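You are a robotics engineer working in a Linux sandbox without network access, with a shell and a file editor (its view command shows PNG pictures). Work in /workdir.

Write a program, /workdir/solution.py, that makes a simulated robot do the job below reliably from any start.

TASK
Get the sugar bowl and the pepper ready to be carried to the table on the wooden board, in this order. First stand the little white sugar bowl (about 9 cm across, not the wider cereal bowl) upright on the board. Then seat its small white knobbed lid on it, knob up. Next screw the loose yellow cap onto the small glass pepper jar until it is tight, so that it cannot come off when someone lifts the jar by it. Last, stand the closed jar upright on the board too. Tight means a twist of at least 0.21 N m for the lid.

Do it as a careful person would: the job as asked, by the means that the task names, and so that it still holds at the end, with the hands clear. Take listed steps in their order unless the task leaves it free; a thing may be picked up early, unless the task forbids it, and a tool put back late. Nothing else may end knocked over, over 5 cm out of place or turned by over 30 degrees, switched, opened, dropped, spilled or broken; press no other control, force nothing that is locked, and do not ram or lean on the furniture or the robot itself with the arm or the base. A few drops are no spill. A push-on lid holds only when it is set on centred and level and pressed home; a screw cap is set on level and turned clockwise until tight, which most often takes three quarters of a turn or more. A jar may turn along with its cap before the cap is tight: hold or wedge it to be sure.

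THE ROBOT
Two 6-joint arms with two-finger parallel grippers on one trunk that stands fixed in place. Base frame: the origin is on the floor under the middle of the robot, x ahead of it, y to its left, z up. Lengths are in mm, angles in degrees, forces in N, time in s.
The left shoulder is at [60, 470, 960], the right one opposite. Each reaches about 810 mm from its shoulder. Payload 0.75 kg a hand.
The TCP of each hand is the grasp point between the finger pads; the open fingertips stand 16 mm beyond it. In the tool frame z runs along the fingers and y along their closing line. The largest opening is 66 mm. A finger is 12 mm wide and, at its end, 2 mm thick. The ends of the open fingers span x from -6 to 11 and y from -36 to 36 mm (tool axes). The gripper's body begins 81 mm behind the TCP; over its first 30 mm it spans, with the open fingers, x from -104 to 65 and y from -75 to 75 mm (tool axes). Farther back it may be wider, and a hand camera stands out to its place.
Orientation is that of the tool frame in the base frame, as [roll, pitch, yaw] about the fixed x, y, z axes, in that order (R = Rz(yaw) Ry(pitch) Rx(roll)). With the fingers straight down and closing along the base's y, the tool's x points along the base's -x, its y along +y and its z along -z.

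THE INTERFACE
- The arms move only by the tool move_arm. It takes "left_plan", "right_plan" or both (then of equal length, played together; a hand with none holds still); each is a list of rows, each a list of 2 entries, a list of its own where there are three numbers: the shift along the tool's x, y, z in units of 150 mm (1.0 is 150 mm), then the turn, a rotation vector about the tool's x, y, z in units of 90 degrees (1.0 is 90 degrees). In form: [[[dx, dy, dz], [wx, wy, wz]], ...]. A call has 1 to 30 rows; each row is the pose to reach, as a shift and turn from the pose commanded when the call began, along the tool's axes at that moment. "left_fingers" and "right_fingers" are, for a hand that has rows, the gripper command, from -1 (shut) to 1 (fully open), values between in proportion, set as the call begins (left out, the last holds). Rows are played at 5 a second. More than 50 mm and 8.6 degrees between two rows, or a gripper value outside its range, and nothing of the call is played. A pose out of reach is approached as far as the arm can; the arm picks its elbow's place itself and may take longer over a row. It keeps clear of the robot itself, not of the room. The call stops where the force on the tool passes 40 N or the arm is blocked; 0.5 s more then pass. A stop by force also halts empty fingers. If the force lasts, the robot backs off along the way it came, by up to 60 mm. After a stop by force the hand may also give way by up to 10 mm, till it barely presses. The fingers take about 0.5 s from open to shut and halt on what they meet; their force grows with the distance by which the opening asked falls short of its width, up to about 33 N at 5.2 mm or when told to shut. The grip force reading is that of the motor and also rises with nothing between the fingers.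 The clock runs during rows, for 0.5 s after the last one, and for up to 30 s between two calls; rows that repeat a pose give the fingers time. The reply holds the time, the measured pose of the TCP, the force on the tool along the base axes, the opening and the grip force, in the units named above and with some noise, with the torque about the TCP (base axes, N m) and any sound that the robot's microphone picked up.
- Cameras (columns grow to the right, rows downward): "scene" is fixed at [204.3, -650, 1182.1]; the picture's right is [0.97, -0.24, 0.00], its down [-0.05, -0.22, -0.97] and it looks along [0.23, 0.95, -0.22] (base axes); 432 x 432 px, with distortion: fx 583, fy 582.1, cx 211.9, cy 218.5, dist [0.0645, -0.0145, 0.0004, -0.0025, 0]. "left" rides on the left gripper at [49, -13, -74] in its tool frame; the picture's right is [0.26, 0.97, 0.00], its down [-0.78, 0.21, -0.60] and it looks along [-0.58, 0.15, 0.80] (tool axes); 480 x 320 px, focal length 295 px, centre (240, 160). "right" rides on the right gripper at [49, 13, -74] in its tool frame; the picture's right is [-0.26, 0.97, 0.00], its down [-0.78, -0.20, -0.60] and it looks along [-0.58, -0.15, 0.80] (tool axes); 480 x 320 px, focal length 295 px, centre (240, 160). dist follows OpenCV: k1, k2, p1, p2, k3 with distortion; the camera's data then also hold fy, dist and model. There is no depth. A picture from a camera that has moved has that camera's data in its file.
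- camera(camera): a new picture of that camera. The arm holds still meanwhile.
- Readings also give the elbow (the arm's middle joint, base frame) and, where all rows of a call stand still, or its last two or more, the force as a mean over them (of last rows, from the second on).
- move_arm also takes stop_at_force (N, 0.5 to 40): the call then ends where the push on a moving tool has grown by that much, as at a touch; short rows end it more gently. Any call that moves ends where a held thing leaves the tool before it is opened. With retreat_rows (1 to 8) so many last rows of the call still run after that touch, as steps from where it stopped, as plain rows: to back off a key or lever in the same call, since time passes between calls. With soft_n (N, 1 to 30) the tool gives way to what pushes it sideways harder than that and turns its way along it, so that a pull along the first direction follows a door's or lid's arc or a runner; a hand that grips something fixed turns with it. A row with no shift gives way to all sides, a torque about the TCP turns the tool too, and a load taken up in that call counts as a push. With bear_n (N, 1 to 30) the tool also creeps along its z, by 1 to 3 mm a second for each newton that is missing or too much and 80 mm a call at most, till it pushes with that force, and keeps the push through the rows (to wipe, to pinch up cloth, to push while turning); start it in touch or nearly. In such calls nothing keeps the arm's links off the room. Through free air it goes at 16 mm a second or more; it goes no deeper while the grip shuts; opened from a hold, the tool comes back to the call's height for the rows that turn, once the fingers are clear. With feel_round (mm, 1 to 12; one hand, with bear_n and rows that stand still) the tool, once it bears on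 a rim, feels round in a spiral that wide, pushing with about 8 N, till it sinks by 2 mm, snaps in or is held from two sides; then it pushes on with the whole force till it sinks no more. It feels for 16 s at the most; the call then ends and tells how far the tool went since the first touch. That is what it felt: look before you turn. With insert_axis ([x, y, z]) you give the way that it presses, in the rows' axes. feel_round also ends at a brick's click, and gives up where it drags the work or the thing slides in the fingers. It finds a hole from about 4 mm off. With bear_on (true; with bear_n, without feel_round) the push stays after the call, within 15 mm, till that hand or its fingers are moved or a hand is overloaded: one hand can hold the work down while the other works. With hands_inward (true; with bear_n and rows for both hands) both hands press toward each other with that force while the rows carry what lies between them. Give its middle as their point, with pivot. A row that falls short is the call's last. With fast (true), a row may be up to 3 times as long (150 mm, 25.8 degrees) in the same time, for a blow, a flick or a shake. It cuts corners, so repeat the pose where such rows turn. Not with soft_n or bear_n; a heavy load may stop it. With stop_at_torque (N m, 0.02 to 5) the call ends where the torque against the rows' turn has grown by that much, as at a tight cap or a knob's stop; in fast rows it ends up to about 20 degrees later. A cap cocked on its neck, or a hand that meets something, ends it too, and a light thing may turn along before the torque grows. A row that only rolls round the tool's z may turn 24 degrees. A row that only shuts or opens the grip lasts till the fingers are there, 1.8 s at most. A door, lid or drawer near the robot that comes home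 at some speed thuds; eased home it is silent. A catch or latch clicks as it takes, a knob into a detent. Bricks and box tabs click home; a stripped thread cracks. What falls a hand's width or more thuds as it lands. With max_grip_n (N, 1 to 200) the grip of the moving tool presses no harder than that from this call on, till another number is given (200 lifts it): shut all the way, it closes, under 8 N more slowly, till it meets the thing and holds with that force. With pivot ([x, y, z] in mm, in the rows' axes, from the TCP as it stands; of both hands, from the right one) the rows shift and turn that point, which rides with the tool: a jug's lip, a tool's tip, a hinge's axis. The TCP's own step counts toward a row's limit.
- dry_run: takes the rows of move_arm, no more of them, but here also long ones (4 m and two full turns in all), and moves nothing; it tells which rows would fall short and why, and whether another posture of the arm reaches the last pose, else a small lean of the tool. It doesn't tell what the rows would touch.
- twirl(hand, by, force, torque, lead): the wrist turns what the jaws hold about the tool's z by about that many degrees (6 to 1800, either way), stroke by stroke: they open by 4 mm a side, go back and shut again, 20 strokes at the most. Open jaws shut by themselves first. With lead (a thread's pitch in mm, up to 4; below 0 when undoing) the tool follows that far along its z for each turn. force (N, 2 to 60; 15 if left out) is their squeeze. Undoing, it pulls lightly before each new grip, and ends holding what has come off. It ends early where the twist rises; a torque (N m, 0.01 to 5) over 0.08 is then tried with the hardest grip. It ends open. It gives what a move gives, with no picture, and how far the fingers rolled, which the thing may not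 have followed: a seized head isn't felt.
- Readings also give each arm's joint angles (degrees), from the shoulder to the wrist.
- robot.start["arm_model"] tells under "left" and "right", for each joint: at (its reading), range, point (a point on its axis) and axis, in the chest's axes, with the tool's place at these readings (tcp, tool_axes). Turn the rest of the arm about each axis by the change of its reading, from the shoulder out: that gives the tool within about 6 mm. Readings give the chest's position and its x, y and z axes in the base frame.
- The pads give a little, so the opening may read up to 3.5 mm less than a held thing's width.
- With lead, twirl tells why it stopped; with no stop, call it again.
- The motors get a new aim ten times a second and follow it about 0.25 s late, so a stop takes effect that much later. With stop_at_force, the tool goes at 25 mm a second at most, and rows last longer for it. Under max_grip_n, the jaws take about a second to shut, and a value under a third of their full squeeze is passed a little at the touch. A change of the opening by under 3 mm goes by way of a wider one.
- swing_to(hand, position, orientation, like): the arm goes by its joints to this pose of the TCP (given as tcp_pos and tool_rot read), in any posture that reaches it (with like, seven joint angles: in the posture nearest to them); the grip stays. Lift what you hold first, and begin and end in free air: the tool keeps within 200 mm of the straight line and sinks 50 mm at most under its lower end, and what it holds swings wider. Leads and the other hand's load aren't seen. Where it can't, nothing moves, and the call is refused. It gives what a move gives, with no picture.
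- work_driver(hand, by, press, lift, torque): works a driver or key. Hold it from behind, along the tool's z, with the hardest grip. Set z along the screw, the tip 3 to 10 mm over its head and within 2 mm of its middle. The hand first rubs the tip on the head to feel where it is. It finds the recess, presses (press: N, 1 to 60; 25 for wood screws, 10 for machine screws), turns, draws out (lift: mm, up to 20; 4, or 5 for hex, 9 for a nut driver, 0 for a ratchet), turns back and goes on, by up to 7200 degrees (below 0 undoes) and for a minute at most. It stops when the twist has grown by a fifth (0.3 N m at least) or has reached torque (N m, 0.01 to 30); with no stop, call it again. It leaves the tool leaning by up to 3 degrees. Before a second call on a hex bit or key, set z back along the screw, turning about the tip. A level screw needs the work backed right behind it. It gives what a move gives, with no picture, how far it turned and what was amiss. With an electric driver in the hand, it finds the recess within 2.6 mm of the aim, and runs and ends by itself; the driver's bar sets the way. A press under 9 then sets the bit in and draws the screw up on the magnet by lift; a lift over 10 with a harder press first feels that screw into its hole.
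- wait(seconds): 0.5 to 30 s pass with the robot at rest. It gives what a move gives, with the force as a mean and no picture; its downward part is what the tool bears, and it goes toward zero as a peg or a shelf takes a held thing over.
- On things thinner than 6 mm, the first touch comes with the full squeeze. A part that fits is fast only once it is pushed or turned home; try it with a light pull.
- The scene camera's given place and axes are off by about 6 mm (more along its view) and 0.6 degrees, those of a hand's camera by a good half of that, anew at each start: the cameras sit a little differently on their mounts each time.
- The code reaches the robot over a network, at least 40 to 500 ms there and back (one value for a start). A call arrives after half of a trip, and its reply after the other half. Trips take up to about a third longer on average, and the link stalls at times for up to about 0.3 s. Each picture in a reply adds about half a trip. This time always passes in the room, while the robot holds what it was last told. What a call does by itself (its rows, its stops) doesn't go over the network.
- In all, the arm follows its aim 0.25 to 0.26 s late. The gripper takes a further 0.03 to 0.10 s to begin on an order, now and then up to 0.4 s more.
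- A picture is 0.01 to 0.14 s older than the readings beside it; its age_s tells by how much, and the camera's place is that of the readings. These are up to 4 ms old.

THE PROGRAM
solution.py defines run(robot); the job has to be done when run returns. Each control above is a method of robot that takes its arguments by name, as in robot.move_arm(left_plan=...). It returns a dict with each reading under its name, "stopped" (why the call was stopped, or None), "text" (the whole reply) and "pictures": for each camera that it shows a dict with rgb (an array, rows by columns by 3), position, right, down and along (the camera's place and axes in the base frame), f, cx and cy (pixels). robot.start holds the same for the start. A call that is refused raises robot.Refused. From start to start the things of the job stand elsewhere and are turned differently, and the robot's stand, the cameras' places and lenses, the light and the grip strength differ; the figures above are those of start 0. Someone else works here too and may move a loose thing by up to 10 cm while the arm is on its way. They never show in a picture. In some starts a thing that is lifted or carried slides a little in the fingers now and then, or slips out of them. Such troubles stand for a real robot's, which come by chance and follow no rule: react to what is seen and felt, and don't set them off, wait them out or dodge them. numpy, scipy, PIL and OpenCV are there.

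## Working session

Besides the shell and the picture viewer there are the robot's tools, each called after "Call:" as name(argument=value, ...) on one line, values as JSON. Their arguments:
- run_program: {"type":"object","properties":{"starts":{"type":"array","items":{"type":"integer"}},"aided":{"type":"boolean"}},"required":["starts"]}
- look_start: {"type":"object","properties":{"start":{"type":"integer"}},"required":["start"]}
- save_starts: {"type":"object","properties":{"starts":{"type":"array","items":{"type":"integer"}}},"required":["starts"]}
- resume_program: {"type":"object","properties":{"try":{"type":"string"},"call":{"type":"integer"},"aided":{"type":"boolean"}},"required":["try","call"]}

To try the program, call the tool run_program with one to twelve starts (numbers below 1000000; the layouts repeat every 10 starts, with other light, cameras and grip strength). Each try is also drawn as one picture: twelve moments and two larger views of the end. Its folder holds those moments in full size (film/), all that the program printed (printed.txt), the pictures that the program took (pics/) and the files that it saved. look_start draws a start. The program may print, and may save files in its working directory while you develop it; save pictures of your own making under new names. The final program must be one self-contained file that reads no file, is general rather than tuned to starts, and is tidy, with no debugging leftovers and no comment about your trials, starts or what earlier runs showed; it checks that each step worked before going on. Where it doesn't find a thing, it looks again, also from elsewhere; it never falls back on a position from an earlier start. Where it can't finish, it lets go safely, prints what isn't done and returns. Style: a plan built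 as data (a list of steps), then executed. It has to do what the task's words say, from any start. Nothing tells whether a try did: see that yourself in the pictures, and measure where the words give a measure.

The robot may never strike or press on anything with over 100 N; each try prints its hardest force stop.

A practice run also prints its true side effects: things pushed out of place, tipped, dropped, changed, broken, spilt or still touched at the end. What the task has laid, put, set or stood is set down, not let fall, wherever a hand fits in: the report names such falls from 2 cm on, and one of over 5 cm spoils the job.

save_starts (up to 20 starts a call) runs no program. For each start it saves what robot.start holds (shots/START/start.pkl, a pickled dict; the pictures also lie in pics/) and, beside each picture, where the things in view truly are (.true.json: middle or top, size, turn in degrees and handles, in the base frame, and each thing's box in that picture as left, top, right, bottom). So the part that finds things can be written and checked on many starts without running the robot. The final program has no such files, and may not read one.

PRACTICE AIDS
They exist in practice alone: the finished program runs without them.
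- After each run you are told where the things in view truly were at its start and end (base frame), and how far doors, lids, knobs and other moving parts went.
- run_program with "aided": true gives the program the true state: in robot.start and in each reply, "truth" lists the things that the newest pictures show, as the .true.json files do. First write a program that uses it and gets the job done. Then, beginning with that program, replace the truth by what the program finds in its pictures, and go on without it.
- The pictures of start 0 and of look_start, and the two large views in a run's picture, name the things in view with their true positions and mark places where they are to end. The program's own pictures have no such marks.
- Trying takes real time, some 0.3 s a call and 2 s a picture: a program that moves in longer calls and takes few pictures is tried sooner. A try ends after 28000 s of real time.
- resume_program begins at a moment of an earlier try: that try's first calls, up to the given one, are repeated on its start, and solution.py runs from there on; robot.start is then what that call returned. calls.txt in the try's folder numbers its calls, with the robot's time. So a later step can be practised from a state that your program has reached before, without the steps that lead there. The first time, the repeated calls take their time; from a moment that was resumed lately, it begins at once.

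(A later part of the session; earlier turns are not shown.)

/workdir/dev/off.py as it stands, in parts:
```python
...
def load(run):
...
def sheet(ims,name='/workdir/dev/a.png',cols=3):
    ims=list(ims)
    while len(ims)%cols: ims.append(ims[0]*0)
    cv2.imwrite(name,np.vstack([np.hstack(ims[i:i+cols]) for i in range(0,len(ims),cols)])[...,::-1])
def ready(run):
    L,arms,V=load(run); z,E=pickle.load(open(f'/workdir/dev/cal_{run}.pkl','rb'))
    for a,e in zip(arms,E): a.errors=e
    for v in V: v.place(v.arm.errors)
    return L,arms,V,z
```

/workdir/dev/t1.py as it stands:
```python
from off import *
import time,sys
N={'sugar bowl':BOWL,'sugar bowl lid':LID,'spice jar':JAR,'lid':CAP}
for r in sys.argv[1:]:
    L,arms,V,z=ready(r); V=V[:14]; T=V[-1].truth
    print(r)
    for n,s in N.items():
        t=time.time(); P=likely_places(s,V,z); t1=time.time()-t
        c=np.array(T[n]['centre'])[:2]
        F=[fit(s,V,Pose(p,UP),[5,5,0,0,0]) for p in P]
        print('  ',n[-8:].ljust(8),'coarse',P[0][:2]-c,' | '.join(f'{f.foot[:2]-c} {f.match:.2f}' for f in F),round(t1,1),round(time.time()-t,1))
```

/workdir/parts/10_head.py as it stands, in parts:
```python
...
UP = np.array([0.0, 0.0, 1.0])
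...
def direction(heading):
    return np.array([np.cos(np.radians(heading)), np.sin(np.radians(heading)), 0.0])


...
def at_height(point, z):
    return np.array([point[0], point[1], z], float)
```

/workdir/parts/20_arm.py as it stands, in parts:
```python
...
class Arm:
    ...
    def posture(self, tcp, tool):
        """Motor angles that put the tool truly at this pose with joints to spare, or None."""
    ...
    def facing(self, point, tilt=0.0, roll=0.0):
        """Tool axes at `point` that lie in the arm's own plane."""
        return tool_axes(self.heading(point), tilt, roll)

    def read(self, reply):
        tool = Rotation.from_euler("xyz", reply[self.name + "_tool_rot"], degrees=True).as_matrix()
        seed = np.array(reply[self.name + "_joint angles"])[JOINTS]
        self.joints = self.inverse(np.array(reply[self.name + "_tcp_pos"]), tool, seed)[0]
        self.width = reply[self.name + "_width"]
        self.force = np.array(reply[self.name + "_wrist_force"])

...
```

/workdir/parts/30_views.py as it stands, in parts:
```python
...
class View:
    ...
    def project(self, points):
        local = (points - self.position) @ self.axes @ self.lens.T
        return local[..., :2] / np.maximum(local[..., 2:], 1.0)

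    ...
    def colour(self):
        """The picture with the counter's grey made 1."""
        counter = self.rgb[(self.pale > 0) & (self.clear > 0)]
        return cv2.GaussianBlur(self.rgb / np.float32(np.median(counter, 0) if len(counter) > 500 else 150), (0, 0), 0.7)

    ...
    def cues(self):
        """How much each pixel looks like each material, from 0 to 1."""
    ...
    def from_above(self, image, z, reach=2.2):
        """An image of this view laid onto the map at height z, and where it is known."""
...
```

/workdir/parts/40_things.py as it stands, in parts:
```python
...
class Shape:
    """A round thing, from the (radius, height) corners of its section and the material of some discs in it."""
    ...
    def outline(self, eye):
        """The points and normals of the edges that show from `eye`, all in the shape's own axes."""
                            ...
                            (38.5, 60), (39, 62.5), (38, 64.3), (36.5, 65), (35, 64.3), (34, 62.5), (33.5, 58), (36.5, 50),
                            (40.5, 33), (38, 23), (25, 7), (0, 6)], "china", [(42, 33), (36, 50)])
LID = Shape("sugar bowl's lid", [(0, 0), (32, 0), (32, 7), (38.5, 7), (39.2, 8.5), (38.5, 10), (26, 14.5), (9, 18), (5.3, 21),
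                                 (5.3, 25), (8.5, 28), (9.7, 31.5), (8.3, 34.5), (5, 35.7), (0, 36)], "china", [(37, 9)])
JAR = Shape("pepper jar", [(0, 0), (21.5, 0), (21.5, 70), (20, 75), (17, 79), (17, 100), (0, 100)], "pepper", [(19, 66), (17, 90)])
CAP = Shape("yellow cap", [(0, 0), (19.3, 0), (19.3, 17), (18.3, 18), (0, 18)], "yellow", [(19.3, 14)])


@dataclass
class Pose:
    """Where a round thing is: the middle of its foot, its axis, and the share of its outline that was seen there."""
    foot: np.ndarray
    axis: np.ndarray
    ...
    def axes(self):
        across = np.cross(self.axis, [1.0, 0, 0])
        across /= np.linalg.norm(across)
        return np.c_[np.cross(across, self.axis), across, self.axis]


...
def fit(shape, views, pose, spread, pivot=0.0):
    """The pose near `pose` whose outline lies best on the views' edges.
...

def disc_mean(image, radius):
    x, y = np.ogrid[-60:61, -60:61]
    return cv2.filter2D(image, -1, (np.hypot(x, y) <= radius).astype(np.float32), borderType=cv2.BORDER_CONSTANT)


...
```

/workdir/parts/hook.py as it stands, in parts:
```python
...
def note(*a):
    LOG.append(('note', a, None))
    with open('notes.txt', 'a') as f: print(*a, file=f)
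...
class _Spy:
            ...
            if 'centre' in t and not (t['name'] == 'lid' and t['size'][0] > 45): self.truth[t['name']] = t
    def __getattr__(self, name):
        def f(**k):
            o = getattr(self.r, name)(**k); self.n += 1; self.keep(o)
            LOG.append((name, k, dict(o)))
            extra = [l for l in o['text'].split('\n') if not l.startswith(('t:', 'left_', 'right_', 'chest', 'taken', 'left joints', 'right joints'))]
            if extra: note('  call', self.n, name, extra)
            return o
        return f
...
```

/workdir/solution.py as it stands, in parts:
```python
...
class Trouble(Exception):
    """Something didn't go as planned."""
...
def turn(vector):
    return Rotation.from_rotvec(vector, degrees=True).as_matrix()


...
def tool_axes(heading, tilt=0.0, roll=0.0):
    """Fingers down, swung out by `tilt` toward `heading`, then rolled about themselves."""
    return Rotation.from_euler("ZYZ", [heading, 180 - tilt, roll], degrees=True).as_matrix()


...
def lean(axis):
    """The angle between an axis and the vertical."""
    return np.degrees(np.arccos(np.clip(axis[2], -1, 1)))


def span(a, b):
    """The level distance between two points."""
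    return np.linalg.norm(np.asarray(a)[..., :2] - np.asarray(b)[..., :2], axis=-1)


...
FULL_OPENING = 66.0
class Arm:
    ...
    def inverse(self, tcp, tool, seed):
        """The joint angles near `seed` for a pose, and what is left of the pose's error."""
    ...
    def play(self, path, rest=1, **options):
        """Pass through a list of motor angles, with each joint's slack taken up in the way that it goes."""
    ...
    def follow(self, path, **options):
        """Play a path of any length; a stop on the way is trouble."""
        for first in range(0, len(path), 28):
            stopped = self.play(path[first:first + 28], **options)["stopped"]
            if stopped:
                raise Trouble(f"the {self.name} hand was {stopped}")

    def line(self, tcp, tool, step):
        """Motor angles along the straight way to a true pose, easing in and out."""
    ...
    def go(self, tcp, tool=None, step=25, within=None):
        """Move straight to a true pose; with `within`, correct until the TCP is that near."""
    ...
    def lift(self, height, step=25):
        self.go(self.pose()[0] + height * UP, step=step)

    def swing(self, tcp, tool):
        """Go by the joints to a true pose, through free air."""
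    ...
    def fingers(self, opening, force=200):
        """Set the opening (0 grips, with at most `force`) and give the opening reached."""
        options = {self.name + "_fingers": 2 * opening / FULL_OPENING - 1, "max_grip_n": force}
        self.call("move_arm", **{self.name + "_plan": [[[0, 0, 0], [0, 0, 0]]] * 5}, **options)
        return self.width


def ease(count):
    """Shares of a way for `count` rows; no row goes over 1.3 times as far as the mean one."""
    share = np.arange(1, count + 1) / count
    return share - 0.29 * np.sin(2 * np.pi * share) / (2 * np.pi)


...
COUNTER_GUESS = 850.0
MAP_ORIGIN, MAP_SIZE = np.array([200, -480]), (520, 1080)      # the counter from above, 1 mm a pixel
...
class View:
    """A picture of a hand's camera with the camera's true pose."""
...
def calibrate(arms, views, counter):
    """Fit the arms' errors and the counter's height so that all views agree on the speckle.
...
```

```bash
cd /workdir && python - <<'E'
s=open('parts/40_things.py').read()
a=s.index('def disc_mean')
s=s[:a]+'''def summed_map(views, z, layers_of):
    """The sum over the views of some layers on the map at height z; the last layer counts the views."""
    total = 0
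    for view in views:
        layers, known = view.from_above(np.dstack([view.cues[layers_of], np.log(view.colour[..., 2] + 0.1), view.clear]).astype(np.float32), z)
        known = cv2.erode((known & (layers[..., 2] > 0.99)).astype(np.float32), np.ones((5, 5), np.uint8))
        gx, gy = (cv2.Sobel(cv2.GaussianBlur(layers[..., 1], (0, 0), 0.8), -1, *order, scale=1 / 8) for order in ((1, 0), (0, 1)))
        size = gx * gx + gy * gy + 0.03 ** 2
        total += np.dstack([layers[..., 0], (gx * gx - gy * gy) / size, 2 * gx * gy / size, known]) * known[..., None]
    return total


def likely_places(shape, views, level, count=3):
    """The places at which the views best show the shape's circles, filled with its material."""
    y, x = np.mgrid[-50:51, -50:51].astype(np.float32)
    distance, angle, filled, edged = np.hypot(x, y), np.arctan2(y, x), 0, 0
    for radius, height in shape.discs:
        material, even, odd, seen = summed_map(views, level + height, shape.material).transpose(2, 0, 1)
        disc, ring = (distance < radius).astype(np.float32), np.exp(-(distance - radius) ** 2 / 3)
        mean = lambda layer, kernel, size: cv2.filter2D(layer, -1, kernel) / (cv2.filter2D(seen, -1, size) + 0.5 * size.sum())
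        filled += mean(material, disc, disc)
        edged += mean(even, ring * np.cos(2 * angle), ring) + mean(odd, ring * np.sin(2 * angle), ring)
    score, places = filled * edged, []
    for _ in range(count):
        place = cv2.minMaxLoc(score)[3]
        places.append(np.r_[place + MAP_ORIGIN, level])
        cv2.circle(score, place, 12, 0, -1)
    return places
'''
s=s.replace('[(42, 33), (36, 50)]','[(44.5, 36), (39, 62.5), (34, 62.5)]').replace('[(37, 9)]','[(39.2, 8.5), (9.7, 31.5)]').replace('[(19, 66), (17, 90)]','[(21.5, 68), (17, 90), (16, 99)]').replace('[(19.3, 14)]','[(19.3, 17), (19.3, 3)]')
open('parts/40_things.py','w').write(s)
E
cd dev; python t1.py 006_start{1,2,3,4} > o1 & python t1.py 006_start{6,7,9,15} >o2; wait; cat o1 o2
```

```text
006_start1
   gar bowl coarse [ 6. -2.] [ 4.69 -1.77] 0.74 | [ 4.7  -1.84] 0.74 | [ 4.8 -1.7] 0.74 1.7 4.4
   bowl lid coarse [ 5. -1.] [ 5.02 -1.22] 0.84 | [162.98  -0.49] 0.23 | [163.     0.12] 0.24 1.0 2.6
   pice jar coarse [ 5. -1.] [ 3.93 -1.25] 0.45 | [-171.38  294.88] 0.21 | [-181.92 -210.05] 0.25 1.5 2.8
   lid      coarse [ 3. -1.] [ 3.6  -1.48] 0.68 | [ 3.55 -1.45] 0.69 | [ 3.37 -1.64] 0.69 1.1 2.4
006_start2
   gar bowl coarse [ 0. -3.] [-0.72 -2.84] 0.62 | [-0.82 -2.57] 0.61 | [-0.64 -2.74] 0.63 1.8 4.3
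   bowl lid coarse [-2. -2.] [-1.16 -2.19] 0.87 | [116.64   3.41] 0.17 | [-1.3  -2.12] 0.88 1.1 2.5
   pice jar coarse [-1. -4.] [-0.98 -2.71] 0.46 | [-123.85  253.76] 0.22 | [-1.23 -2.66] 0.46 1.7 3.5
   lid      coarse [-1. -3.] [-2.13 -3.03] 0.49 | [-1.91 -3.39] 0.52 | [-1.89 -3.29] 0.53 1.2 2.5
006_start3
   gar bowl coarse [-1. -3.] [-1.83 -3.06] 0.77 | [-1.63 -3.2 ] 0.79 | [-1.67 -3.17] 0.78 2.0 4.4
   bowl lid coarse [-2. -3.] [-1.26 -2.83] 0.88 | [151.83 -72.7 ] 0.24 | [159.6  -62.99] 0.16 1.1 2.1
   pice jar coarse [-1. -3.] [-0.94 -3.14] 0.41 | [ 81.53 404.14] 0.23 | [-224.16  289.58] 0.15 1.9 2.9
   lid      coarse [-2. -3.] [-2.56 -3.34] 0.60 | [-2.69 -3.14] 0.62 | [-2.71 -3.19] 0.62 1.1 2.1
006_start4
   gar bowl coarse [-2. -2.] [-1.76 -1.09] 0.55 | [-1.96 -1.7 ] 0.57 | [-1.67 -1.56] 0.57 1.7 4.2
   bowl lid coarse [-2. -2.] [-1.78 -2.1 ] 0.86 | [117.4   20.45] 0.16 | [117.94  20.21] 0.17 1.0 3.1
   pice jar coarse [-1. -2.] [-1.49 -0.89] 0.43 | [-79.94 232.1 ] 0.17 | [-1.49 -1.1 ] 0.45 1.6 3.6
   lid      coarse [-2. -1.] [-1.66 -0.67] 0.70 | [-1.41 -0.54] 0.69 | [-1.57 -0.74] 0.70 1.4 1.9
006_start6
   gar bowl coarse [6. 2.] [4.14 2.14] 0.64 | [4.15 1.94] 0.64 | [4.05 2.04] 0.63 1.7 4.1
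   bowl lid coarse [3. 2.] [2.86 1.17] 0.83 | [125.11  24.96] 0.25 | [125.78  29.19] 0.27 1.1 2.6
   pice jar coarse [3. 0.] [3.37 1.13] 0.44 | [221.61 432.78] 0.19 | [-127.73 -250.44] 0.24 1.6 3.1
   lid      coarse [3. 2.] [3.38 1.49] 0.62 | [3.27 1.56] 0.68 | [3.33 1.66] 0.68 1.0 2.4
006_start7
   gar bowl coarse [0. 1.] [-0.55  0.78] 0.66 | [-0.64  1.03] 0.67 | [-0.45  1.  ] 0.68 1.6 3.9
   bowl lid coarse [-1.  0.] [-0.65  0.5 ] 0.85 | [137.03  14.76] 0.20 | [ -84.53 -212.13] 0.14 1.1 2.4
   pice jar coarse [-1.  1.] [0.26 1.46] 0.41 | [-241.59  321.86] 0.48 | [-197.04  211.03] 0.21 1.7 3.0
   lid      coarse [0. 1.] [0.26 1.34] 0.82 | [0.61 1.36] 0.82 | [0.59 1.23] 0.83 1.1 2.1
006_start9
   gar bowl coarse [-2. -6.] [-3.34 -5.22] 0.60 | [-3.17 -5.37] 0.62 | [-3.05 -5.31] 0.62 1.9 3.8
   bowl lid coarse [-3. -4.] [-2.62 -4.09] 0.84 | [117.74 -81.84] 0.25 | [124.35 -81.92] 0.16 1.1 3.0
   pice jar coarse [-5. -4.] [-3.94 -4.39] 0.48 | [-102.68  311.29] 0.24 | [-109.35  249.44] 0.11 2.0 3.0
   lid      coarse [-2. -5.] [-3.61 -5.02] 0.57 | [-3.45 -5.03] 0.55 | [-3.78 -4.83] 0.58 1.4 2.9
006_start15
   gar bowl coarse [4. 2.] [3.46 2.06] 0.73 | [3.08 2.04] 0.72 | [3.08 2.08] 0.72 1.7 4.1
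   bowl lid coarse [3. 1.] [3.58 1.42] 0.84 | [157.66  -3.9 ] 0.25 | [158.59  -1.97] 0.26 1.2 3.2
   pice jar coarse [3. 2.] [3.51 2.4 ] 0.45 | [-78.21 297.6 ] 0.17 | [-82.86 239.92] 0.18 1.6 3.2
   lid      coarse [3. 2.] [3.34 2.8 ] 0.80 | [3.34 2.94] 0.81 | [3.26 2.39] 0.76 1.0 1.8
```

```bash
cd /workdir/dev && cat > reach.py <<'E'
from off import *
L,arms,V,z=ready('006_start2'); a=arms[0]
print(a.limits.T)
for z in (868,890,915,950,1000,1050):
    row=[]
    for tilt in (0,15,30,45,60,80,90):
        ok=[d for d in range(150,830,10) if a.posture(p:=at_height(a.shoulder+d*direction(-50),z),a.facing(p,tilt)) is not None]
        row.append(f'{tilt}:{min(ok)}-{max(ok)}({(max(ok)-min(ok))//10+1-len(ok)})' if ok else f'{tilt}:none')
    print(z,*row)
import json,glob
for s in range(10):
    T={}
    for f in glob.glob(f'/workdir/shots/{s}/pics/*.true.json'):
        j=json.load(open(f)); j=j if isinstance(j,list) else j.get('things',j)
        for t in j:
            if 'centre' in t and not (t['name']=='lid' and t['size'][0]>45): T[t['name']]=t
    print(s,*[f"{n[-9:]}{tuple(int(c) for c in T[n]['centre'][:2])}" for n in('sugar bowl','sugar bowl lid','spice jar','lid','wooden board','cereal bowl') if n in T])
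E
python reach.py
```

```text
[[-175. -104.    2. -175. -105. -175.]
 [ 175.   70.  178.  175.  126.  175.]]
868 0:150-560(0) 15:150-610(0) 30:160-660(0) 45:230-710(0) 60:270-740(0) 80:310-760(0) 90:380-740(0)
890 0:150-560(0) 15:150-610(0) 30:150-660(0) 45:210-710(0) 60:270-740(0) 80:290-770(0) 90:360-760(0)
915 0:150-550(0) 15:150-600(0) 30:150-660(0) 45:150-700(0) 60:260-740(0) 80:300-770(0) 90:330-770(0)
950 0:150-540(0) 15:150-590(0) 30:150-650(0) 45:150-700(0) 60:210-740(0) 80:290-770(0) 90:300-770(0)
1000 0:150-520(0) 15:150-570(0) 30:150-630(0) 45:150-680(0) 60:150-730(0) 80:260-760(0) 90:290-770(0)
1050 0:150-490(0) 15:150-550(0) 30:150-610(0) 45:150-660(0) 60:150-710(0) 80:170-750(0) 90:240-760(0)
0 ugar bowl(494, -21)  bowl lid(349, -64) spice jar(457, -116) lid(430, -190) den board(422, 305) real bowl(640, 90)
1 ugar bowl(500, -50)  bowl lid(348, -55) spice jar(435, -162) lid(430, -240) den board(435, 200) real bowl(640, 40)
2 ugar bowl(448, -17)  bowl lid(344, -11) spice jar(386, -121) lid(430, -190) den board(435, 250) real bowl(640, 90)
3 ugar bowl(487, -2)  bowl lid(339, 65) spice jar(488, -139) lid(430, -190) den board(408, 363) real bowl(640, 90)
4 ugar bowl(439, 51)  bowl lid(331, 40) spice jar(345, -81) lid(430, -140) den board(435, 300) real bowl(640, 140)
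5 ugar bowl(500, 0)  bowl lid(351, 3) spice jar(343, -160) lid(430, -190) den board(435, 250) real bowl(640, 90)
6 ugar bowl(550, 50)  bowl lid(435, 24) spice jar(389, -119) lid(480, -140) den board(485, 300) real bowl(690, 140)
7 ugar bowl(482, 58)  bowl lid(351, 49) spice jar(462, -73) lid(430, -140) den board(435, 300) real bowl(640, 140)
8 ugar bowl(453, -2)  bowl lid(331, -11) spice jar(463, -118) lid(430, -190) den board(416, 369) real bowl(640, 90)
9 ugar bowl(477, -110)  bowl lid(362, -38) spice jar(367, -178) lid(430, -190) den board(435, 250) real bowl(640, 90)
```

```bash
cd /workdir && python - <<'E'
s=open('parts/40_things.py').read()
s=s.replace('''

@dataclass
class Pose''','''CEREAL_BOWL = Shape("cereal bowl", [(0, 0), (35, 0), (58, 22), (70, 45), (75, 67), (73, 68), (71, 66), (66, 45), (54, 24), (32, 6), (0, 5)],
                    "china", [(75, 67), (71, 67)])


@dataclass
class Pose''')
s=s.replace('np.mgrid[-50:51, -50:51]','np.mgrid[-80:81, -80:81]')
s+='''

def find_board(views, z):
    """The part of the map that the board's top is seen to cover."""
    wood, _, _, seen = summed_map(views, z, "wood").transpose(2, 0, 1)
    mask = cv2.morphologyEx((wood > 0.6 * seen + 0.1).astype(np.uint8), cv2.MORPH_OPEN, np.ones((15, 15), np.uint8))
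    outlines = cv2.findContours(mask, cv2.RETR_EXTERNAL, cv2.CHAIN_APPROX_SIMPLE)[0]
    board = np.zeros_like(mask)
    if outlines:
        cv2.fillConvexPoly(board, cv2.convexHull(max(outlines, key=cv2.contourArea)), 1)
    return board
'''
open('parts/40_things.py','w').write(s)
E
cat > dev/t2.py <<'E'
from off import *
ims=[]
for r in (1,2,3,4,6,7,9,15):
    L,arms,V,z=ready(f'006_start{r}'); V=V[:14]; T=V[-1].truth
    b=find_board(V,z+22); rect=cv2.minAreaRect(cv2.findNonZero(b))
    P=likely_places(CEREAL_BOWL,V,z,1); f=fit(CEREAL_BOWL,V,Pose(P[0],UP),[5,5,0,0,0])
    print(r,np.array(rect[0])+MAP_ORIGIN-T['wooden board']['centre'][:2],np.round(rect[1]),round(rect[2]),b.sum()/90000,'cereal',f.foot[:2]-T['cereal bowl']['centre'][:2],round(f.match,2))
    w,_,_,seen=summed_map(V,z+22,'wood').transpose(2,0,1)
    ims.append(np.dstack([255*w/(seen+.01),b*120,np.clip(seen*50,0,255)]).astype(np.uint8)[::3,::3])
sheet(ims,cols=8)
E
cd dev; python t2.py
```

```text
1 [ 4.5 -2.5] [357. 247.] 90 0.9822333333333333 cereal [ 8.55 -2.11] 0.57
2 [-1.  -3.5] [363. 250.] 90 1.0026222222222223 cereal [ 0.22 -2.79] 0.57
3 [-2.96 -4.01] [250. 360.] 4 0.9814555555555555 cereal [ 0.11 -4.16] 0.59
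4 [-4. -3.] [250. 360.] 0 0.9982222222222222 cereal [-0.45 -0.43] 0.57
6 [-1.  -2.5] [363. 252.] 90 0.9999444444444444 cereal [1.93 3.98] 0.5
7 [-3.5 -1.5] [249. 359.] 0 0.9842333333333333 cereal [-0.87  3.03] 0.53
9 [-2. -6.] [364. 250.] 90 0.9998111111111111 cereal [ 1.1  -5.93] 0.57
15 [ 1.5 -1. ] [249. 360.] 0 0.9870666666666666 cereal [3.02 2.82] 0.47
```

View /workdir/dev/a.png

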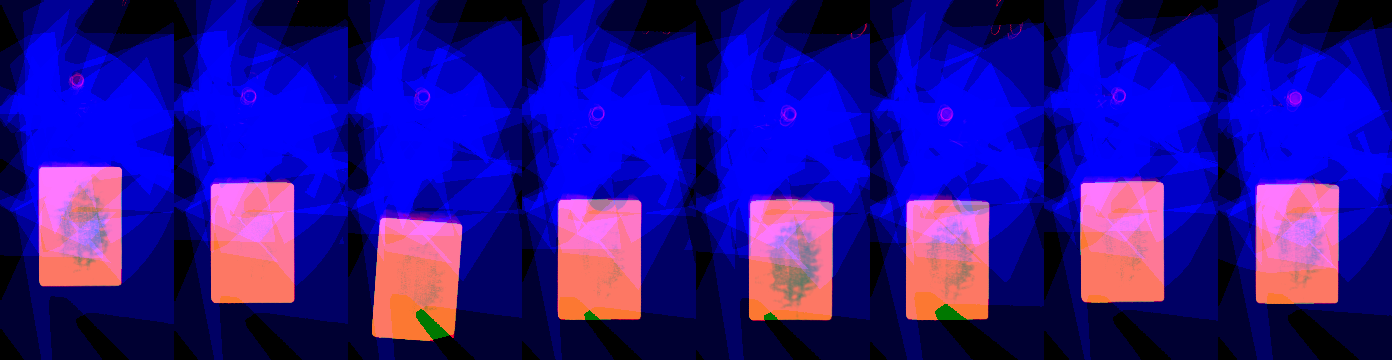

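```bash
cd /workdir && cat > parts/50_handling.py <<'E'
# ---------------------------------------------------------------- handling

BOARD_THICKNESS = 22
FREE_HEIGHT = 140       # over the counter; nothing in the working area is as tall
GAP = 8                 # what a carried thing keeps from everything else


def box(xs, ys, zs):
    return np.stack(np.meshgrid(*(np.linspace(*ends, int(np.ptp(ends) / 15) + 2) for ends in (xs, ys, zs))), -1).reshape(-1, 3)


BODY = np.vstack([box((35, 65), (-35, 35), (-95, -62)), box((-25, 35), (-75, 75), (-110, -81)),
                  box((-110, -25), (-25, 25), (-120, -94))])


def hand_points(opening):
    """Points all over the hand, in the tool's axes."""
    finger = np.vstack([FINGER[:4] + share * (FINGER[4:] - FINGER[:4]) for share in np.linspace(0, 1.6, 9)])
    return np.vstack([BODY] + [(finger + [0, opening / 2, 0]) * [1, side, 1] for side in (-1, 1)])


@dataclass(frozen=True)
class Grip:
    """A way to pinch a thing."""
    height: float       # of the pinch over the thing's foot
    offsets: tuple      # of the pinch from the thing's axis, along the closing line
    depth: float        # of the pinch beyond the TCP
    tilts: tuple        # of the hand, the best first
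    turns: tuple        # of the hand out of the arm's plane, the best first
    opening: float      # on the way in and out
    widths: tuple       # between which the fingers halt on it


SOME_TURNS = (0, 15, -15, 30, -30, 45, -45)
ALL_TURNS = SOME_TURNS + (60, -60, 90, -90, 120, -120)
GRIPS = {BOWL: Grip(61, (-36.3, 36.3), 7, (15, 25, 35, 45, 52), SOME_TURNS, 30, (1, 12)),
         LID: Grip(31.5, (0,), 7, (10, 20, 30, 40, 50), SOME_TURNS, 44, (13, 21)),
         JAR: Grip(60, (0,), 3, (80,), SOME_TURNS, 66, (37, 45)),
         CAP: Grip(9, (0,), 10, (0,), ALL_TURNS, 60, (33, 41))}


class Counter:
    """What is known of the counter: its height, the board on it and the pose of each thing."""

    def __init__(self):
        self.level, self.board, self.poses = COUNTER_GUESS, None, {}

    def terrain(self, *ignored):
        """The height of whatever stands on or next to each point of the map."""
        heights = (self.level + BOARD_THICKNESS * self.board).astype(np.float32)
        x, y = np.meshgrid(*(MAP_ORIGIN[i] + np.arange(MAP_SIZE[i]) for i in range(2)))
        for shape, pose in self.poses.items():
            if shape not in ignored:
                heights[np.hypot(x - pose.foot[0], y - pose.foot[1]) < shape.radius] = pose.foot[2] + shape.height
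        return cv2.dilate(heights, cv2.getStructuringElement(cv2.MORPH_ELLIPSE, (2 * GAP + 5,) * 2))

    def surface(self, point):
        return self.level + BOARD_THICKNESS * float(look_up(self.board, point))


def look_up(layer, points):
    """A map's values under some points."""
    cells = np.clip(np.round(points[..., :2] - MAP_ORIGIN), 0, np.array(MAP_SIZE) - 1).astype(int)
    return layer[cells[..., 1], cells[..., 0]]


def headroom(terrain, points):
    """How far the points could sink before one of them touches the terrain."""
    return np.min(points[..., 2] - look_up(terrain, points), axis=-1)


class Hand(Arm):
    """An arm that looks at, takes, carries and sets down the things on the counter."""

    def __init__(self, robot, name, counter):
        super().__init__(robot, name)
        self.counter = counter
        self.held, self.hold = None, None       # the shape in the fingers and its pose in the tool's axes

    def look(self):
        return View(self, self.robot.camera(camera=self.name)["pictures"][self.name])

    def free_height(self, tool):
        """The TCP's height at which the whole hand is over everything."""
        return self.counter.level + FREE_HEIGHT - (hand_points(FULL_OPENING) @ tool[2]).min()

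    def rise(self):
        tcp, tool = self.pose()
        if tcp[2] < self.free_height(tool) - 10:
            self.go(self.within_reach(at_height(tcp, self.free_height(tool)), tool), step=30)

    def within_reach(self, tcp, tool):
        """The point, drawn toward the shoulder as far as the arm needs it."""
        back = -direction(self.heading(tcp))
        return next((tcp + d * back for d in range(0, 120, 10) if self.posture(tcp + d * back, tool) is not None), tcp)

    def travel(self, tcp, tool):
        """Take the empty hand over everything to a pose."""
        self.rise()
        self.swing(self.within_reach(at_height(tcp, max(tcp[2], self.free_height(tool))), tool), tool)
        self.go(tcp, tool)

    def park(self):
        tcp = np.array([280, 400 * self.side, self.counter.level + 250])
        self.rise()
        self.swing(tcp, self.facing(tcp))

    def grasps(self, shape, grip):
        """The poses in which this hand can pinch a thing where it stands, the best first."""
        terrain, points = self.counter.terrain(shape), hand_points(grip.opening)
        foot = self.counter.poses[shape].foot
        for _, tilt, swivel, offset in sorted((i + j + k / 2, tilt, swivel, offset) for i, tilt in enumerate(grip.tilts)
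                                              for j, swivel in enumerate(grip.turns) for k, offset in enumerate(grip.offsets)):
            tool = tool_axes(self.heading(foot) + swivel, tilt)
            tcp = foot + grip.height * UP + tool @ [-2.5, offset, -grip.depth]
            way = [tcp - back * tool[:, 2] for back in (0, 30, 60)]
            if (min(headroom(terrain, place + points @ tool.T) for place in way) > 1
                    and self.posture(tcp + 20 * UP, tool) is not None):
                yield tcp, tool

    def take(self, shape, grip):
        """Look at a thing from close by, then pinch it."""
        tcp, tool = next(self.grasps(shape, grip), (None, None))
        if tcp is None:
            raise Trouble(f"the {self.name} hand can't get at the {shape.name}")
        self.travel(tcp - 60 * tool[:, 2], tool)
        before = self.counter.poses[shape]
        view = self.look()
        pose = fit(shape, [view], before, [4, 4, 0, 0, 0])
        note('take', shape.name, 'tilt', lean(-tool[:, 2]).round(), 'shift', pose.foot - before.foot, 'match', round(pose.match, 2)); self.robot.compare(shape, pose)
        if pose.match < 0.3:
            raise Trouble(f"the {shape.name} isn't where it was")
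        tcp = tcp + pose.foot - before.foot
        self.counter.poses[shape] = pose
        self.fingers(grip.opening)
        self.go(tcp - 25 * tool[:, 2], tool, within=1.5)
        self.go(tcp, tool, step=10, within=1)
        tcp, tool = self.pose()
        self.held, self.hold = shape, Pose((pose.foot - tcp) @ tool, pose.axis @ tool)
        self.fingers(0)
        note('  width', self.width, 'moved by grip', self.pose()[0] - tcp)
        if not grip.widths[0] < self.width < grip.widths[1]:
            raise Trouble(f"the {self.name} hand missed the {shape.name}")

    def load(self):
        """The pose of the held thing."""
        tcp, tool = self.pose()
        return Pose(tcp + tool @ self.hold.foot, tool @ self.hold.axis)

    def check_load(self):
        """See how the held thing lies in the fingers now."""
        tcp, tool = self.pose()
        before = self.load()
        pose = fit(self.held, [self.look()], before, [3, 3, 3, 5, 5], GRIPS[self.held].height)
        note('  in hand', self.held.name, 'shift', pose.foot - before.foot, 'axis', pose.axis * 57.3, 'match', round(pose.match, 2), 'width', self.width); self.robot.compare(self.held, pose)
        if pose.match > 0.3:
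            self.hold = Pose((pose.foot - tcp) @ tool, pose.axis @ tool)

    def holding_at(self, foot, swivel=0.0):
        """The pose of the hand in which the held thing stands upright at `foot`, with the hand in the arm's plane."""
        tool = self.pose()[1]
        axis = tool @ self.hold.axis
        righting = np.cross(axis, UP)
        tool = turn(lean(axis) * righting / (np.linalg.norm(righting) + 1e-9)) @ tool
        heading = np.degrees(np.arctan2(-tool[0, 1], tool[1, 1]))
        tool = turn((self.heading(foot) + swivel - heading) * UP) @ tool
        return foot - tool @ self.hold.foot, tool

    def swivel(self):
        """How far the hand is turned out of the arm's plane."""
        tool = self.pose()[1]
        return (np.degrees(np.arctan2(-tool[0, 1], tool[1, 1])) - self.heading(self.load().foot) + 180) % 360 - 180

    def carry(self, goal, swivel=None):
        """Bring the held thing to just over `goal` by the way on which it stays lowest."""
        shape, start, first = self.held, self.load().foot, self.swivel()
        last = first if swivel is None else swivel
        terrain = self.counter.terrain(shape)
        points = np.vstack([hand_points(self.width), self.hold.foot + shape.points[::8, ::6].reshape(-1, 3) @ self.hold.axes().T])
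        ways = []
        middle, across = (start + goal) / 2, np.cross(goal - start, UP) / (span(start, goal) + 1e-9)
        for bend in range(-100, 101, 20):
            shares = ease(int(1.3 * max((span(start, goal) + abs(bend)) / 14, abs(last - first) / 3)) + 2)
            feet = [at_height(start + s * (goal - start) + np.sin(np.pi * s) * bend * across, self.counter.level) for s in np.r_[0, shares]]
            poses = [self.holding_at(foot, first + s * (last - first)) for foot, s in zip(feet, np.r_[0, shares])]
            lifts = np.array([GAP - headroom(terrain, tcp + points @ tool.T) for tcp, tool in poses])
            lifts = np.max(lifts - 1.2 * span(np.array(feet)[:, None], np.array(feet)), axis=1)
            ways.append((lifts.mean() + lifts.max() + abs(bend) / 10, [(tcp + lift * UP, tool) for (tcp, tool), lift in zip(poses, lifts)]))
        cost, poses = min(ways, key=lambda way: way[0])
        note('  carry cost', [round(w[0]) for w in ways], len(poses))
        self.go(*poses[0], step=10)
        joints, path = self.joints + self.errors[:6], []
        for tcp, tool in poses[1:]:
            joints, miss = self.inverse(tcp, tool, joints)
            if miss > 1:
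                raise Trouble(f"the way of the {self.name} hand leads out of its reach")
            path.append(joints - self.errors[:6])
        self.follow(path)

    def set_down(self, foot):
        """Lower the held thing onto what is under `foot`, pressing a little."""
        self.go(*self.holding_at(foot + 6 * UP, self.swivel()), step=10, within=1)
        note('  over', self.load().foot - foot, self.force)
        self.go(*self.holding_at(foot - 2.5 * UP, self.swivel()), step=3)
        note('  down', self.load().foot - foot, self.force)
        self.go(*self.holding_at(foot - 2.5 * UP, self.swivel()), step=3)
        note('  down', self.load().foot - foot, self.force)

    def let_go(self):
        """Open the fingers and draw them back."""
        shape = self.held
        self.counter.poses[shape] = Pose(at_height(self.load().foot, self.load().foot[2]), UP)
        self.held = None
        self.fingers(GRIPS[shape].opening)
        tcp, tool = self.pose()
        self.go(tcp - 60 * tool[:, 2] + 5 * UP, tool, step=12)
        self.fingers(FULL_OPENING)
E
cat > parts/probe3.py <<'E'

SURVEY = {
    "right": [(30, 300, 270, -10, 30), (52, 390, 260, -10, 12), (58, 450, 210, -5, -2), (45, 480, 190, 0, -85),
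              (50, 520, 170, 25, 50), (42, 470, 190, -5, 112), (40, 380, 170, -18, 60)],
    "left": [(-25, 280, 290, -12, -25), (-48, 360, 280, -10, 10), (-60, 500, 170, 0, 15), (-58, 450, 210, -5, -30),
             (-57, 560, 170, 25, -57), (-52, 490, 180, 0, -130), (-50, 420, 180, -15, -80)],
}
def survey(robot):
    C = Counter()
    arms = [Hand(robot, "left", C), Hand(robot, "right", C)]
    arms[0].park(); V = []
    for a in arms[::-1]:
        for hd, d, z, tilt, az in SURVEY[a.name]:
            p = at_height(a.shoulder + d * direction(hd), 850 + z); a.swing(p, a.facing(p, tilt, hd - az)); V.append(a.look())
        if a.name == 'right': a.park()
    C.level, res = calibrate(arms, V, C.level)
    _pickle.dump((C.level, [a.errors for a in arms]), open('cal.pkl', 'wb'))
    C.board = find_board(V, C.level + 22)
    for s in (BOWL, LID, JAR, CAP, CEREAL_BOWL):
        C.poses[s] = max((fit(s, V, Pose(p, UP), [5, 5, 0, 0, 0]) for p in likely_places(s, V, C.level, 2)), key=lambda p: p.match)
    robot.gauge(C)
    return C, arms
E
cat > parts/probe4.py <<'E'
def run(robot):
    C, (L, R) = survey(robot)
    ys, xs = np.nonzero(C.board); mid = np.r_[np.r_[xs.mean(), ys.mean()] + MAP_ORIGIN, C.level + 22]
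    L.take(BOWL, GRIPS[BOWL])
    L.lift(8, step=4); L.check_load()
    spot = mid + [30, 60, 0]
    L.carry(spot, 0); L.check_load(); L.set_down(spot); L.let_go()
    V = [L.look()]
    tcp, tool = L.pose(); L.go(tcp + [-20, 0, 40] + 40 * tool[:, 1], tool); V.append(L.look())
    for vs in ([V[0]], [V[1]], V):
        p = fit(BOWL, vs, Pose(spot, UP), [4, 4, 0, 0, 0]); note('bowl', p.foot - spot, p.match); robot.compare(BOWL, p)
    C.poses[BOWL] = p
    L.take(LID, GRIPS[LID])
    L.lift(8, step=4); L.check_load()
    seat = p.at(58)
    L.carry(seat, 0); L.check_load(); L.set_down(seat); L.look(); L.let_go()
    V = [L.look()]
    tcp, tool = L.pose(); L.go(tcp + [-20, 0, 40] + 40 * tool[:, 1], tool); V.append(L.look())
    p = fit(LID, V, Pose(seat, UP), [3, 3, 3, 5, 5], 8); note('lid', p.foot - seat, p.axis * 57.3, p.match); robot.compare(LID, p)
    # how low can a level hand go
    for tilt in (90, 80, 70):
        p = mid + [70, -120, 85]; L.travel(p, L.facing(p, tilt))
        L.go(p - 8 * UP)
        r = L.play(L.line(p - 62 * UP, L.pose()[1], 2.6), rest=0, stop_at_force=8)
        note('tilt', tilt, 'tcp over board', L.pose()[0][2] - mid[2], lean(-L.pose()[1][:, 2]), r['stopped'], L.force)
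        L.lift(30)
    L.park()
E
python - <<'E'
s=open('/workdir/parts/hook.py').read()
s=s.replace('''    def __getattr__''','''    NAMES = {'sugar bowl': 'sugar bowl', "sugar bowl's lid": 'sugar bowl lid', 'pepper jar': 'spice jar', 'yellow cap': 'lid', 'cereal bowl': 'cereal bowl'}
    offset = np.zeros(3)
    def gauge(self, C):
        if self.truth:
            self.offset = np.mean([C.poses[s].at(s.height / 2) - self.truth[self.NAMES[s.name]]['centre'] for s in (BOWL, LID, JAR, CAP)], 0)
            note('gauge', self.offset, 'level', C.level)
    def compare(self, s, p):
        t = self.truth.get(self.NAMES[s.name])
        if t: note('      truth', s.name, 'est-true', p.at(s.height / 2) - self.offset - t['centre'], 'tilt est/true', round(lean(p.axis), 1), t['tilt'], 'true', t['centre'], 'yaw', t['yaw'])
    def __getattr__''')
open('/workdir/parts/hook.py','w').write(s)
E
cat parts/[0-9]*.py parts/probe3.py parts/probe4.py parts/hook.py > solution.py
```

```text
(no output)
```

Call:
run_program(starts=[2], aided=true)

```text
start 2: the program ran to its end; ended at 94 s after 51 calls; force stops 0; side effects: sugar bowl tipped; picture: runs/007_start2/film.png
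truly, at the start (base frame, mm): sugar bowl middle [448.0, -17.0, 882.0], turned -91.0 degrees; chopping board top [435.0, 250.0, 872.0], turned 90.0 degrees; sugar bowl lid middle [344.0, -11.0, 868.0], turned 178.0 degrees; spice jar middle [386.0, -121.0, 900.0], turned 119.0 degrees; wooden board middle [435.0, 250.0, 861.0], turned 90.0 degrees; lid middle [430.0, -190.0, 859.0], turned 90.0 degrees; kitchen scale tare button middle [624.0, 255.0, 869.0], slid to -0.0 (shut 0.0, open 2.0); cereal bowl middle [640.0, 90.0, 884.0], turned -90.0 degrees; spoon middle [600.0, -130.0, 859.0], turned 94.0 degrees; top bench drawer middle [511.0, 129.0, 706.0], slid to 0.0 (shut 0.0, open 400.0)
truly, at the end (base frame, mm): sugar bowl middle [422.0, 17.0, 893.0], turned -17.0 degrees; chopping board top [435.0, 250.0, 872.0], turned 90.0 degrees; sugar bowl lid middle [344.0, -11.0, 868.0], turned 178.0 degrees; spice jar middle [386.0, -121.0, 900.0], turned 119.0 degrees; wooden board middle [435.0, 250.0, 861.0], turned 90.0 degrees; cereal bowl middle [640.0, 90.0, 884.0], turned -90.0 degrees; kitchen scale tare button middle [624.0, 255.0, 869.0], slid to -0.0 (shut 0.0, open 2.0); top bench drawer middle [511.0, 129.0, 706.0], slid to 0.0 (shut 0.0, open 400.0); spoon middle [600.0, -130.0, 859.0], turned 94.0 degrees; lid middle [430.0, -190.0, 859.0], turned 90.0 degrees; kitchen scale middle [710.0, 310.0, 859.0], turned -90.0 degrees; rice cooker heat dial middle [713.0, -130.0, 902.0], turned to 210.0 degrees (shut 210.0, open 0.0); tongs middle [596.0, -564.0, 865.0], turned 90.0 degrees; mug middle [650.0, -350.0, 897.0], turned 150.0 degrees
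truly, parts that move: kitchen scale tare button slides from 0 (shut) to 2 (open) mm: -0 at the start, -0 to -0 on the way, -0 at the end; top bench drawer slides from 0 (shut) to 400 (open) mm: 0 at the start, 0 to 0 on the way, 0 at the end; rice cooker heat dial turns from 210 (shut) to 0 (open) degrees: 210 at the start, 210 to 210 on the way, 210 at the end
Traceback (most recent call last):
  File "solution.py", line 833, in run
    try: _run(_Spy(robot))
         ~~~~^^^^^^^^^^^^^
  File "solution.py", line 776, in run
    L.carry(spot, 0); L.check_load(); L.set_down(spot); L.let_go()
    ~~~~~~~^^^^^^^^^
  File "solution.py", line 728, in carry
    self.follow(path)
    ~~~~~~~~~~~^^^^^^
  File "solution.py", line 170, in follow
    raise Trouble(f"the {self.name} hand was {stopped}")
<run_path>.Trouble: the left hand was stopped in row 18 (left hand): the held thing left the tool; the commanded pose is now the measured one
```

```bash
cd /workdir && cat runs/007_start2/notes.txt; ls runs/007_start2 runs/007_start2/pics | head -60 | tr '\n' ' '; tail -22 runs/007_start2/calls.txt | cut -c1-150
```

```text
gauge [-0.7 -2.6 -0.6] level 849.2907097567568
take sugar bowl tilt 25.0 shift [-1.   0.1  0. ] match 0.41
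      truth sugar bowl est-true [-0.6  0.2  0.4] tilt est/true 0.0 0 true [448.0, -17.0, 882.0] yaw -91.0
  width 5.4 moved by grip [-0.  -0.1 -0.2]
  in hand sugar bowl shift [-0.5  0.7  2.6] axis [ 0.1 -1.3 57.3] match 0.48 width 5.4
      truth sugar bowl est-true [-1.8  1.2  1.7] tilt est/true 1.3 0 true [448.0, -17.0, 884.0] yaw -92.0
  carry cost [83, 70, 63, 60, 58, 56, 58, 60, 62, 113, 126] 33
  call 51 move_arm ['stopped in row 18 (left hand): the held thing left the tool; the commanded pose is now the measured one']
runs/007_start2: cal.pkl calls.txt film film.png log.pkl notes.txt pics printed.txt solution.py  runs/007_start2/pics: 000_left.json 000_left.png 000_right.json 000_right.png 000_scene.json 000_scene.png 004_right.json 004_right.png 006_right.json 006_right.png 008_right.json 008_right.png 011_right.json 011_right.png 014_right.json 014_right.png 016_right.json 016_right.png 019_right.json 019_right.png 023_left.json 023_left.png 025_left.json 025_left.png 028_left.json 028_left.png 030_left.json 030_left.png 033_left.json 033_left.png 035_left.json 035_left.png 038_left.json 038_left.png 042_left.json 042_left.png 061_left.json 061_left.png 30 53.0 s camera
31 69.2 s move_arm
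32 70.5 s move_arm
33 70.6 s camera
34 72.6 s move_arm
35 73.8 s move_arm
36 74.8 s move_arm
37 75.8 s move_arm
38 76.8 s move_arm
39 77.8 s move_arm
40 78.8 s move_arm
41 80.4 s move_arm
42 81.6 s move_arm
43 82.5 s move_arm
44 83.5 s move_arm
45 84.5 s move_arm
46 85.5 s move_arm
47 87.3 s move_arm
48 88.7 s move_arm
49 89.0 s camera
50 90.1 s move_arm
51 94.2 s move_arm
```

View /workdir/runs/007_start2/film.png

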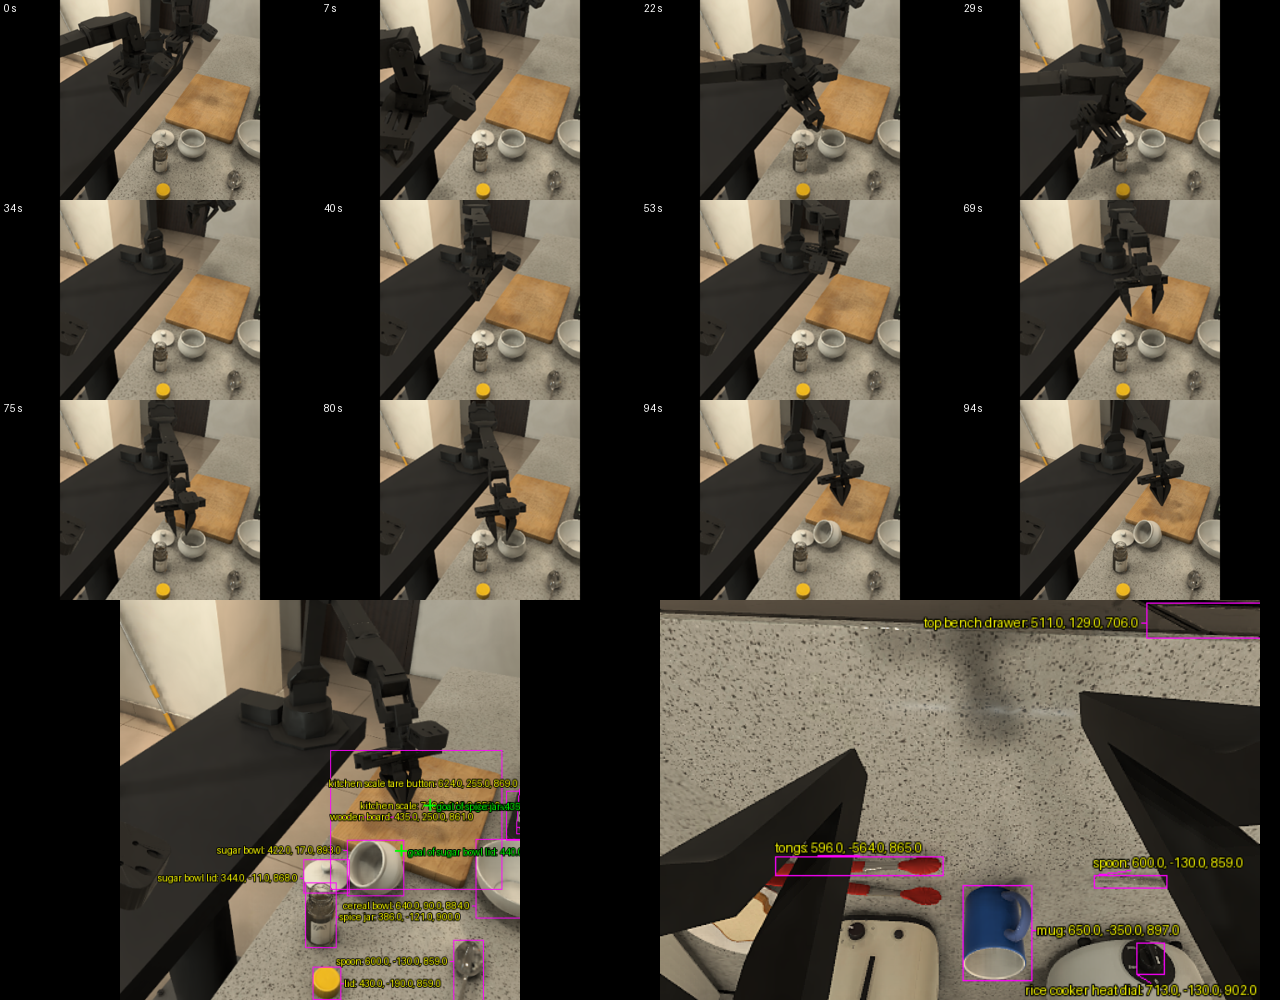

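```bash
cd /workdir/dev && cat >> off.py <<'E'
def ready(run):
    L,arms,V=load(run); f=f'/workdir/runs/{run}/cal.pkl'
    z,E=pickle.load(open(f if os.path.exists(f) else f'/workdir/dev/cal_{run}.pkl','rb'))
    for a,e in zip(arms,E): a.errors=e
    for v in V: v.place(v.arm.errors)
    return L,arms,V,z
def trace(run,lo,hi,hand=0):
    L,arms,V,z=ready(run); a=arms[hand]; n=-1
    for name,k,o in L:
        if o is None: continue
        n+=1
        if lo<=n<=hi and 'left_tcp_pos' in o:
            a.read(o); p,R=a.pose()
            print(n,name,len(k.get(a.name+'_plan',[])),np.round(p,1),'tilt',round(lean(-R[:,2]),1),'w',a.width,'g',o[a.name+'_grip_force'],'F',a.force,'T',o[a.name+'_ft_torque'],o['stopped'] or '')
def draw(v,shape,pose,col=(255,0,0),im=None,k=2):
    if im is None: im=cv2.resize((255*(v.rgb/255.)**.7).astype(np.uint8),None,fx=k,fy=k,interpolation=cv2.INTER_CUBIC)
    A=pose.axes(); p,_=shape.outline((v.position-pose.foot)@A)
    for u in v.project(pose.foot+p@A.T):
        if np.abs(u).max()<2000: cv2.circle(im,tuple(np.round((u+.5)*k-.5).astype(int)),1,col,-1)
    return im
E
python -c "
from off import *
trace('007_start2',32,51)
L,arms,V,z=ready('007_start2')
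ims=[]
for v in V[-2:]:
    t=v.truth['sugar bowl']; ims.append(draw(v,BOWL,Pose(np.array(t['centre'])+[-.7,-2.6,-.6-32.5],UP)))
sheet(ims,cols=2)
print(L[-1][2]['text'] if L[-1][2] else L[-2][2]['text'])
"
```

```text
32 move_arm 3 [402.6 -22.8 970.5] tilt 25.3 w 66.0 g 0.0 F [ 3.  -4.3  5.8] T [0.42, 0.24, -0.03] 
34 move_arm 5 [402.2 -22.5 969.1] tilt 25.2 w 30.0 g 0.1 F [ 3.8 -4.1  6. ] T [0.3, 0.34, -0.01] 
35 move_arm 3 [412.  -33.6 942.5] tilt 25.3 w 30.0 g 0.0 F [-13.1  17.2  -0.4] T [0.42, 0.24, 0.03] 
36 move_arm 2 [411.7 -32.9 938.9] tilt 24.7 w 30.0 g 0.1 F [-6.9  8.1 -0.1] T [-0.28, -0.23, 0.06] 
37 move_arm 2 [412.1 -31.2 937.2] tilt 24.5 w 30.0 g 0.1 F [ 12.8 -18.8   2.4] T [0.33, 0.42, 0.02] 
38 move_arm 2 [412.3 -33.4 938.1] tilt 25.1 w 30.0 g 0.0 F [ 10.2 -14.3  -2.1] T [0.44, 0.19, 0.01] 
39 move_arm 2 [411.8 -33.9 938.9] tilt 25.1 w 30.0 g 0.1 F [-0.1  0.8 -8.4] T [-0.29, -0.33, -0.05] 
40 move_arm 2 [410.6 -33.8 938.8] tilt 24.9 w 30.0 g 0.0 F [ 15.  -21.6  -1.5] T [-0.34, -0.12, -0.05] 
41 move_arm 5 [418.2 -40.9 925.7] tilt 25.3 w 30.0 g 0.0 F [-13.1  17.5  -1.5] T [0.45, 0.2, -0.04] 
42 move_arm 3 [418.4 -42.6 918.3] tilt 25.3 w 30.0 g 0.1 F [-1.4  4.1  3.8] T [0.38, 0.29, -0.01] 
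43 move_arm 2 [418.5 -42.6 918.1] tilt 25.3 w 30.0 g 0.1 F [ 6.3 -8.9 -2. ] T [-0.32, -0.13, -0.04] 
44 move_arm 2 [417.8 -41.5 916.6] tilt 25.0 w 30.0 g 0.1 F [ 12.4 -16.5   0.2] T [0.01, 0.12, -0.02] 
45 move_arm 2 [417.7 -41.8 919.9] tilt 24.9 w 30.0 g 0.1 F [-4.7  8.5 -6.7] T [-0.42, -0.18, -0.03] 
46 move_arm 2 [418.5 -41.2 920. ] tilt 24.9 w 30.0 g 0.1 F [  9.3 -13.7   2.7] T [0.44, 0.16, 0.0] 
47 move_arm 5 [418.5 -41.3 919.8] tilt 25.0 w 5.4 g 26.0 F [ 11.2 -15.5   2.9] T [0.37, 0.35, 0.02] 
48 move_arm 4 [417.9 -40.5 920.7] tilt 24.6 w 5.4 g 26.2 F [ 1.7 -2.4 -7.3] T [-0.27, -0.17, -0.02] 
50 move_arm 2 [417.  -39.2 920.2] tilt 25.0 w 5.4 g 25.9 F [ 16.2 -25.1  -0.8] T [0.48, 0.19, -0.03] 
51 move_arm 29 [429.5 110.6 961.9] tilt 27.6 w 0.0 g 20.6 F [-9.4  9.3 -2.2] T [-0.3, -0.32, 0.03] stopped in row 18 (left hand): the held thing left the tool; the commanded pose is now the measured one
t: 94.2
left_tcp_pos: [430.0, 116.0, 958.8]
left_tool_rot: [-177.2, 26.2, 142.5]
left_wrist_force: [-9.4, 9.3, -2.2]
left_ft_torque: [-0.3, -0.32, 0.03]
left_width: 0.0
left_grip_force: 20.6
left_joint angles: [43.7, 15.8, 0.0, 92.6, 0.1, 45.4, 5.4]
left_elbow: [157.8, 376.1, 1232.1]
right_tcp_pos: [274.4, -403.1, 1104.9]
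right_tool_rot: [179.2, 1.5, -162.8]
right_wrist_force: [2.5, 0.9, 2.9]
right_ft_torque: [-0.07, 0.28, 0.01]
right_width: 66.0
right_grip_force: 0.0
right_joint angles: [16.6, -25.7, 0.0, 106.4, 0.8, 97.8, -0.6]
right_elbow: [-11.1, -492.8, 1255.6]
left joints allow a turn about the tool's z of: [180.0, -170.0]
chest position: [0.2, -0.0, 960.0]
chest axes: [[1.0, 0.0, 0.0], [0.0, 1.0, 0.0], [0.0, 0.0, 1.0]]
stopped in row 18 (left hand): the held thing left the tool; the commanded pose is now the measured one
```

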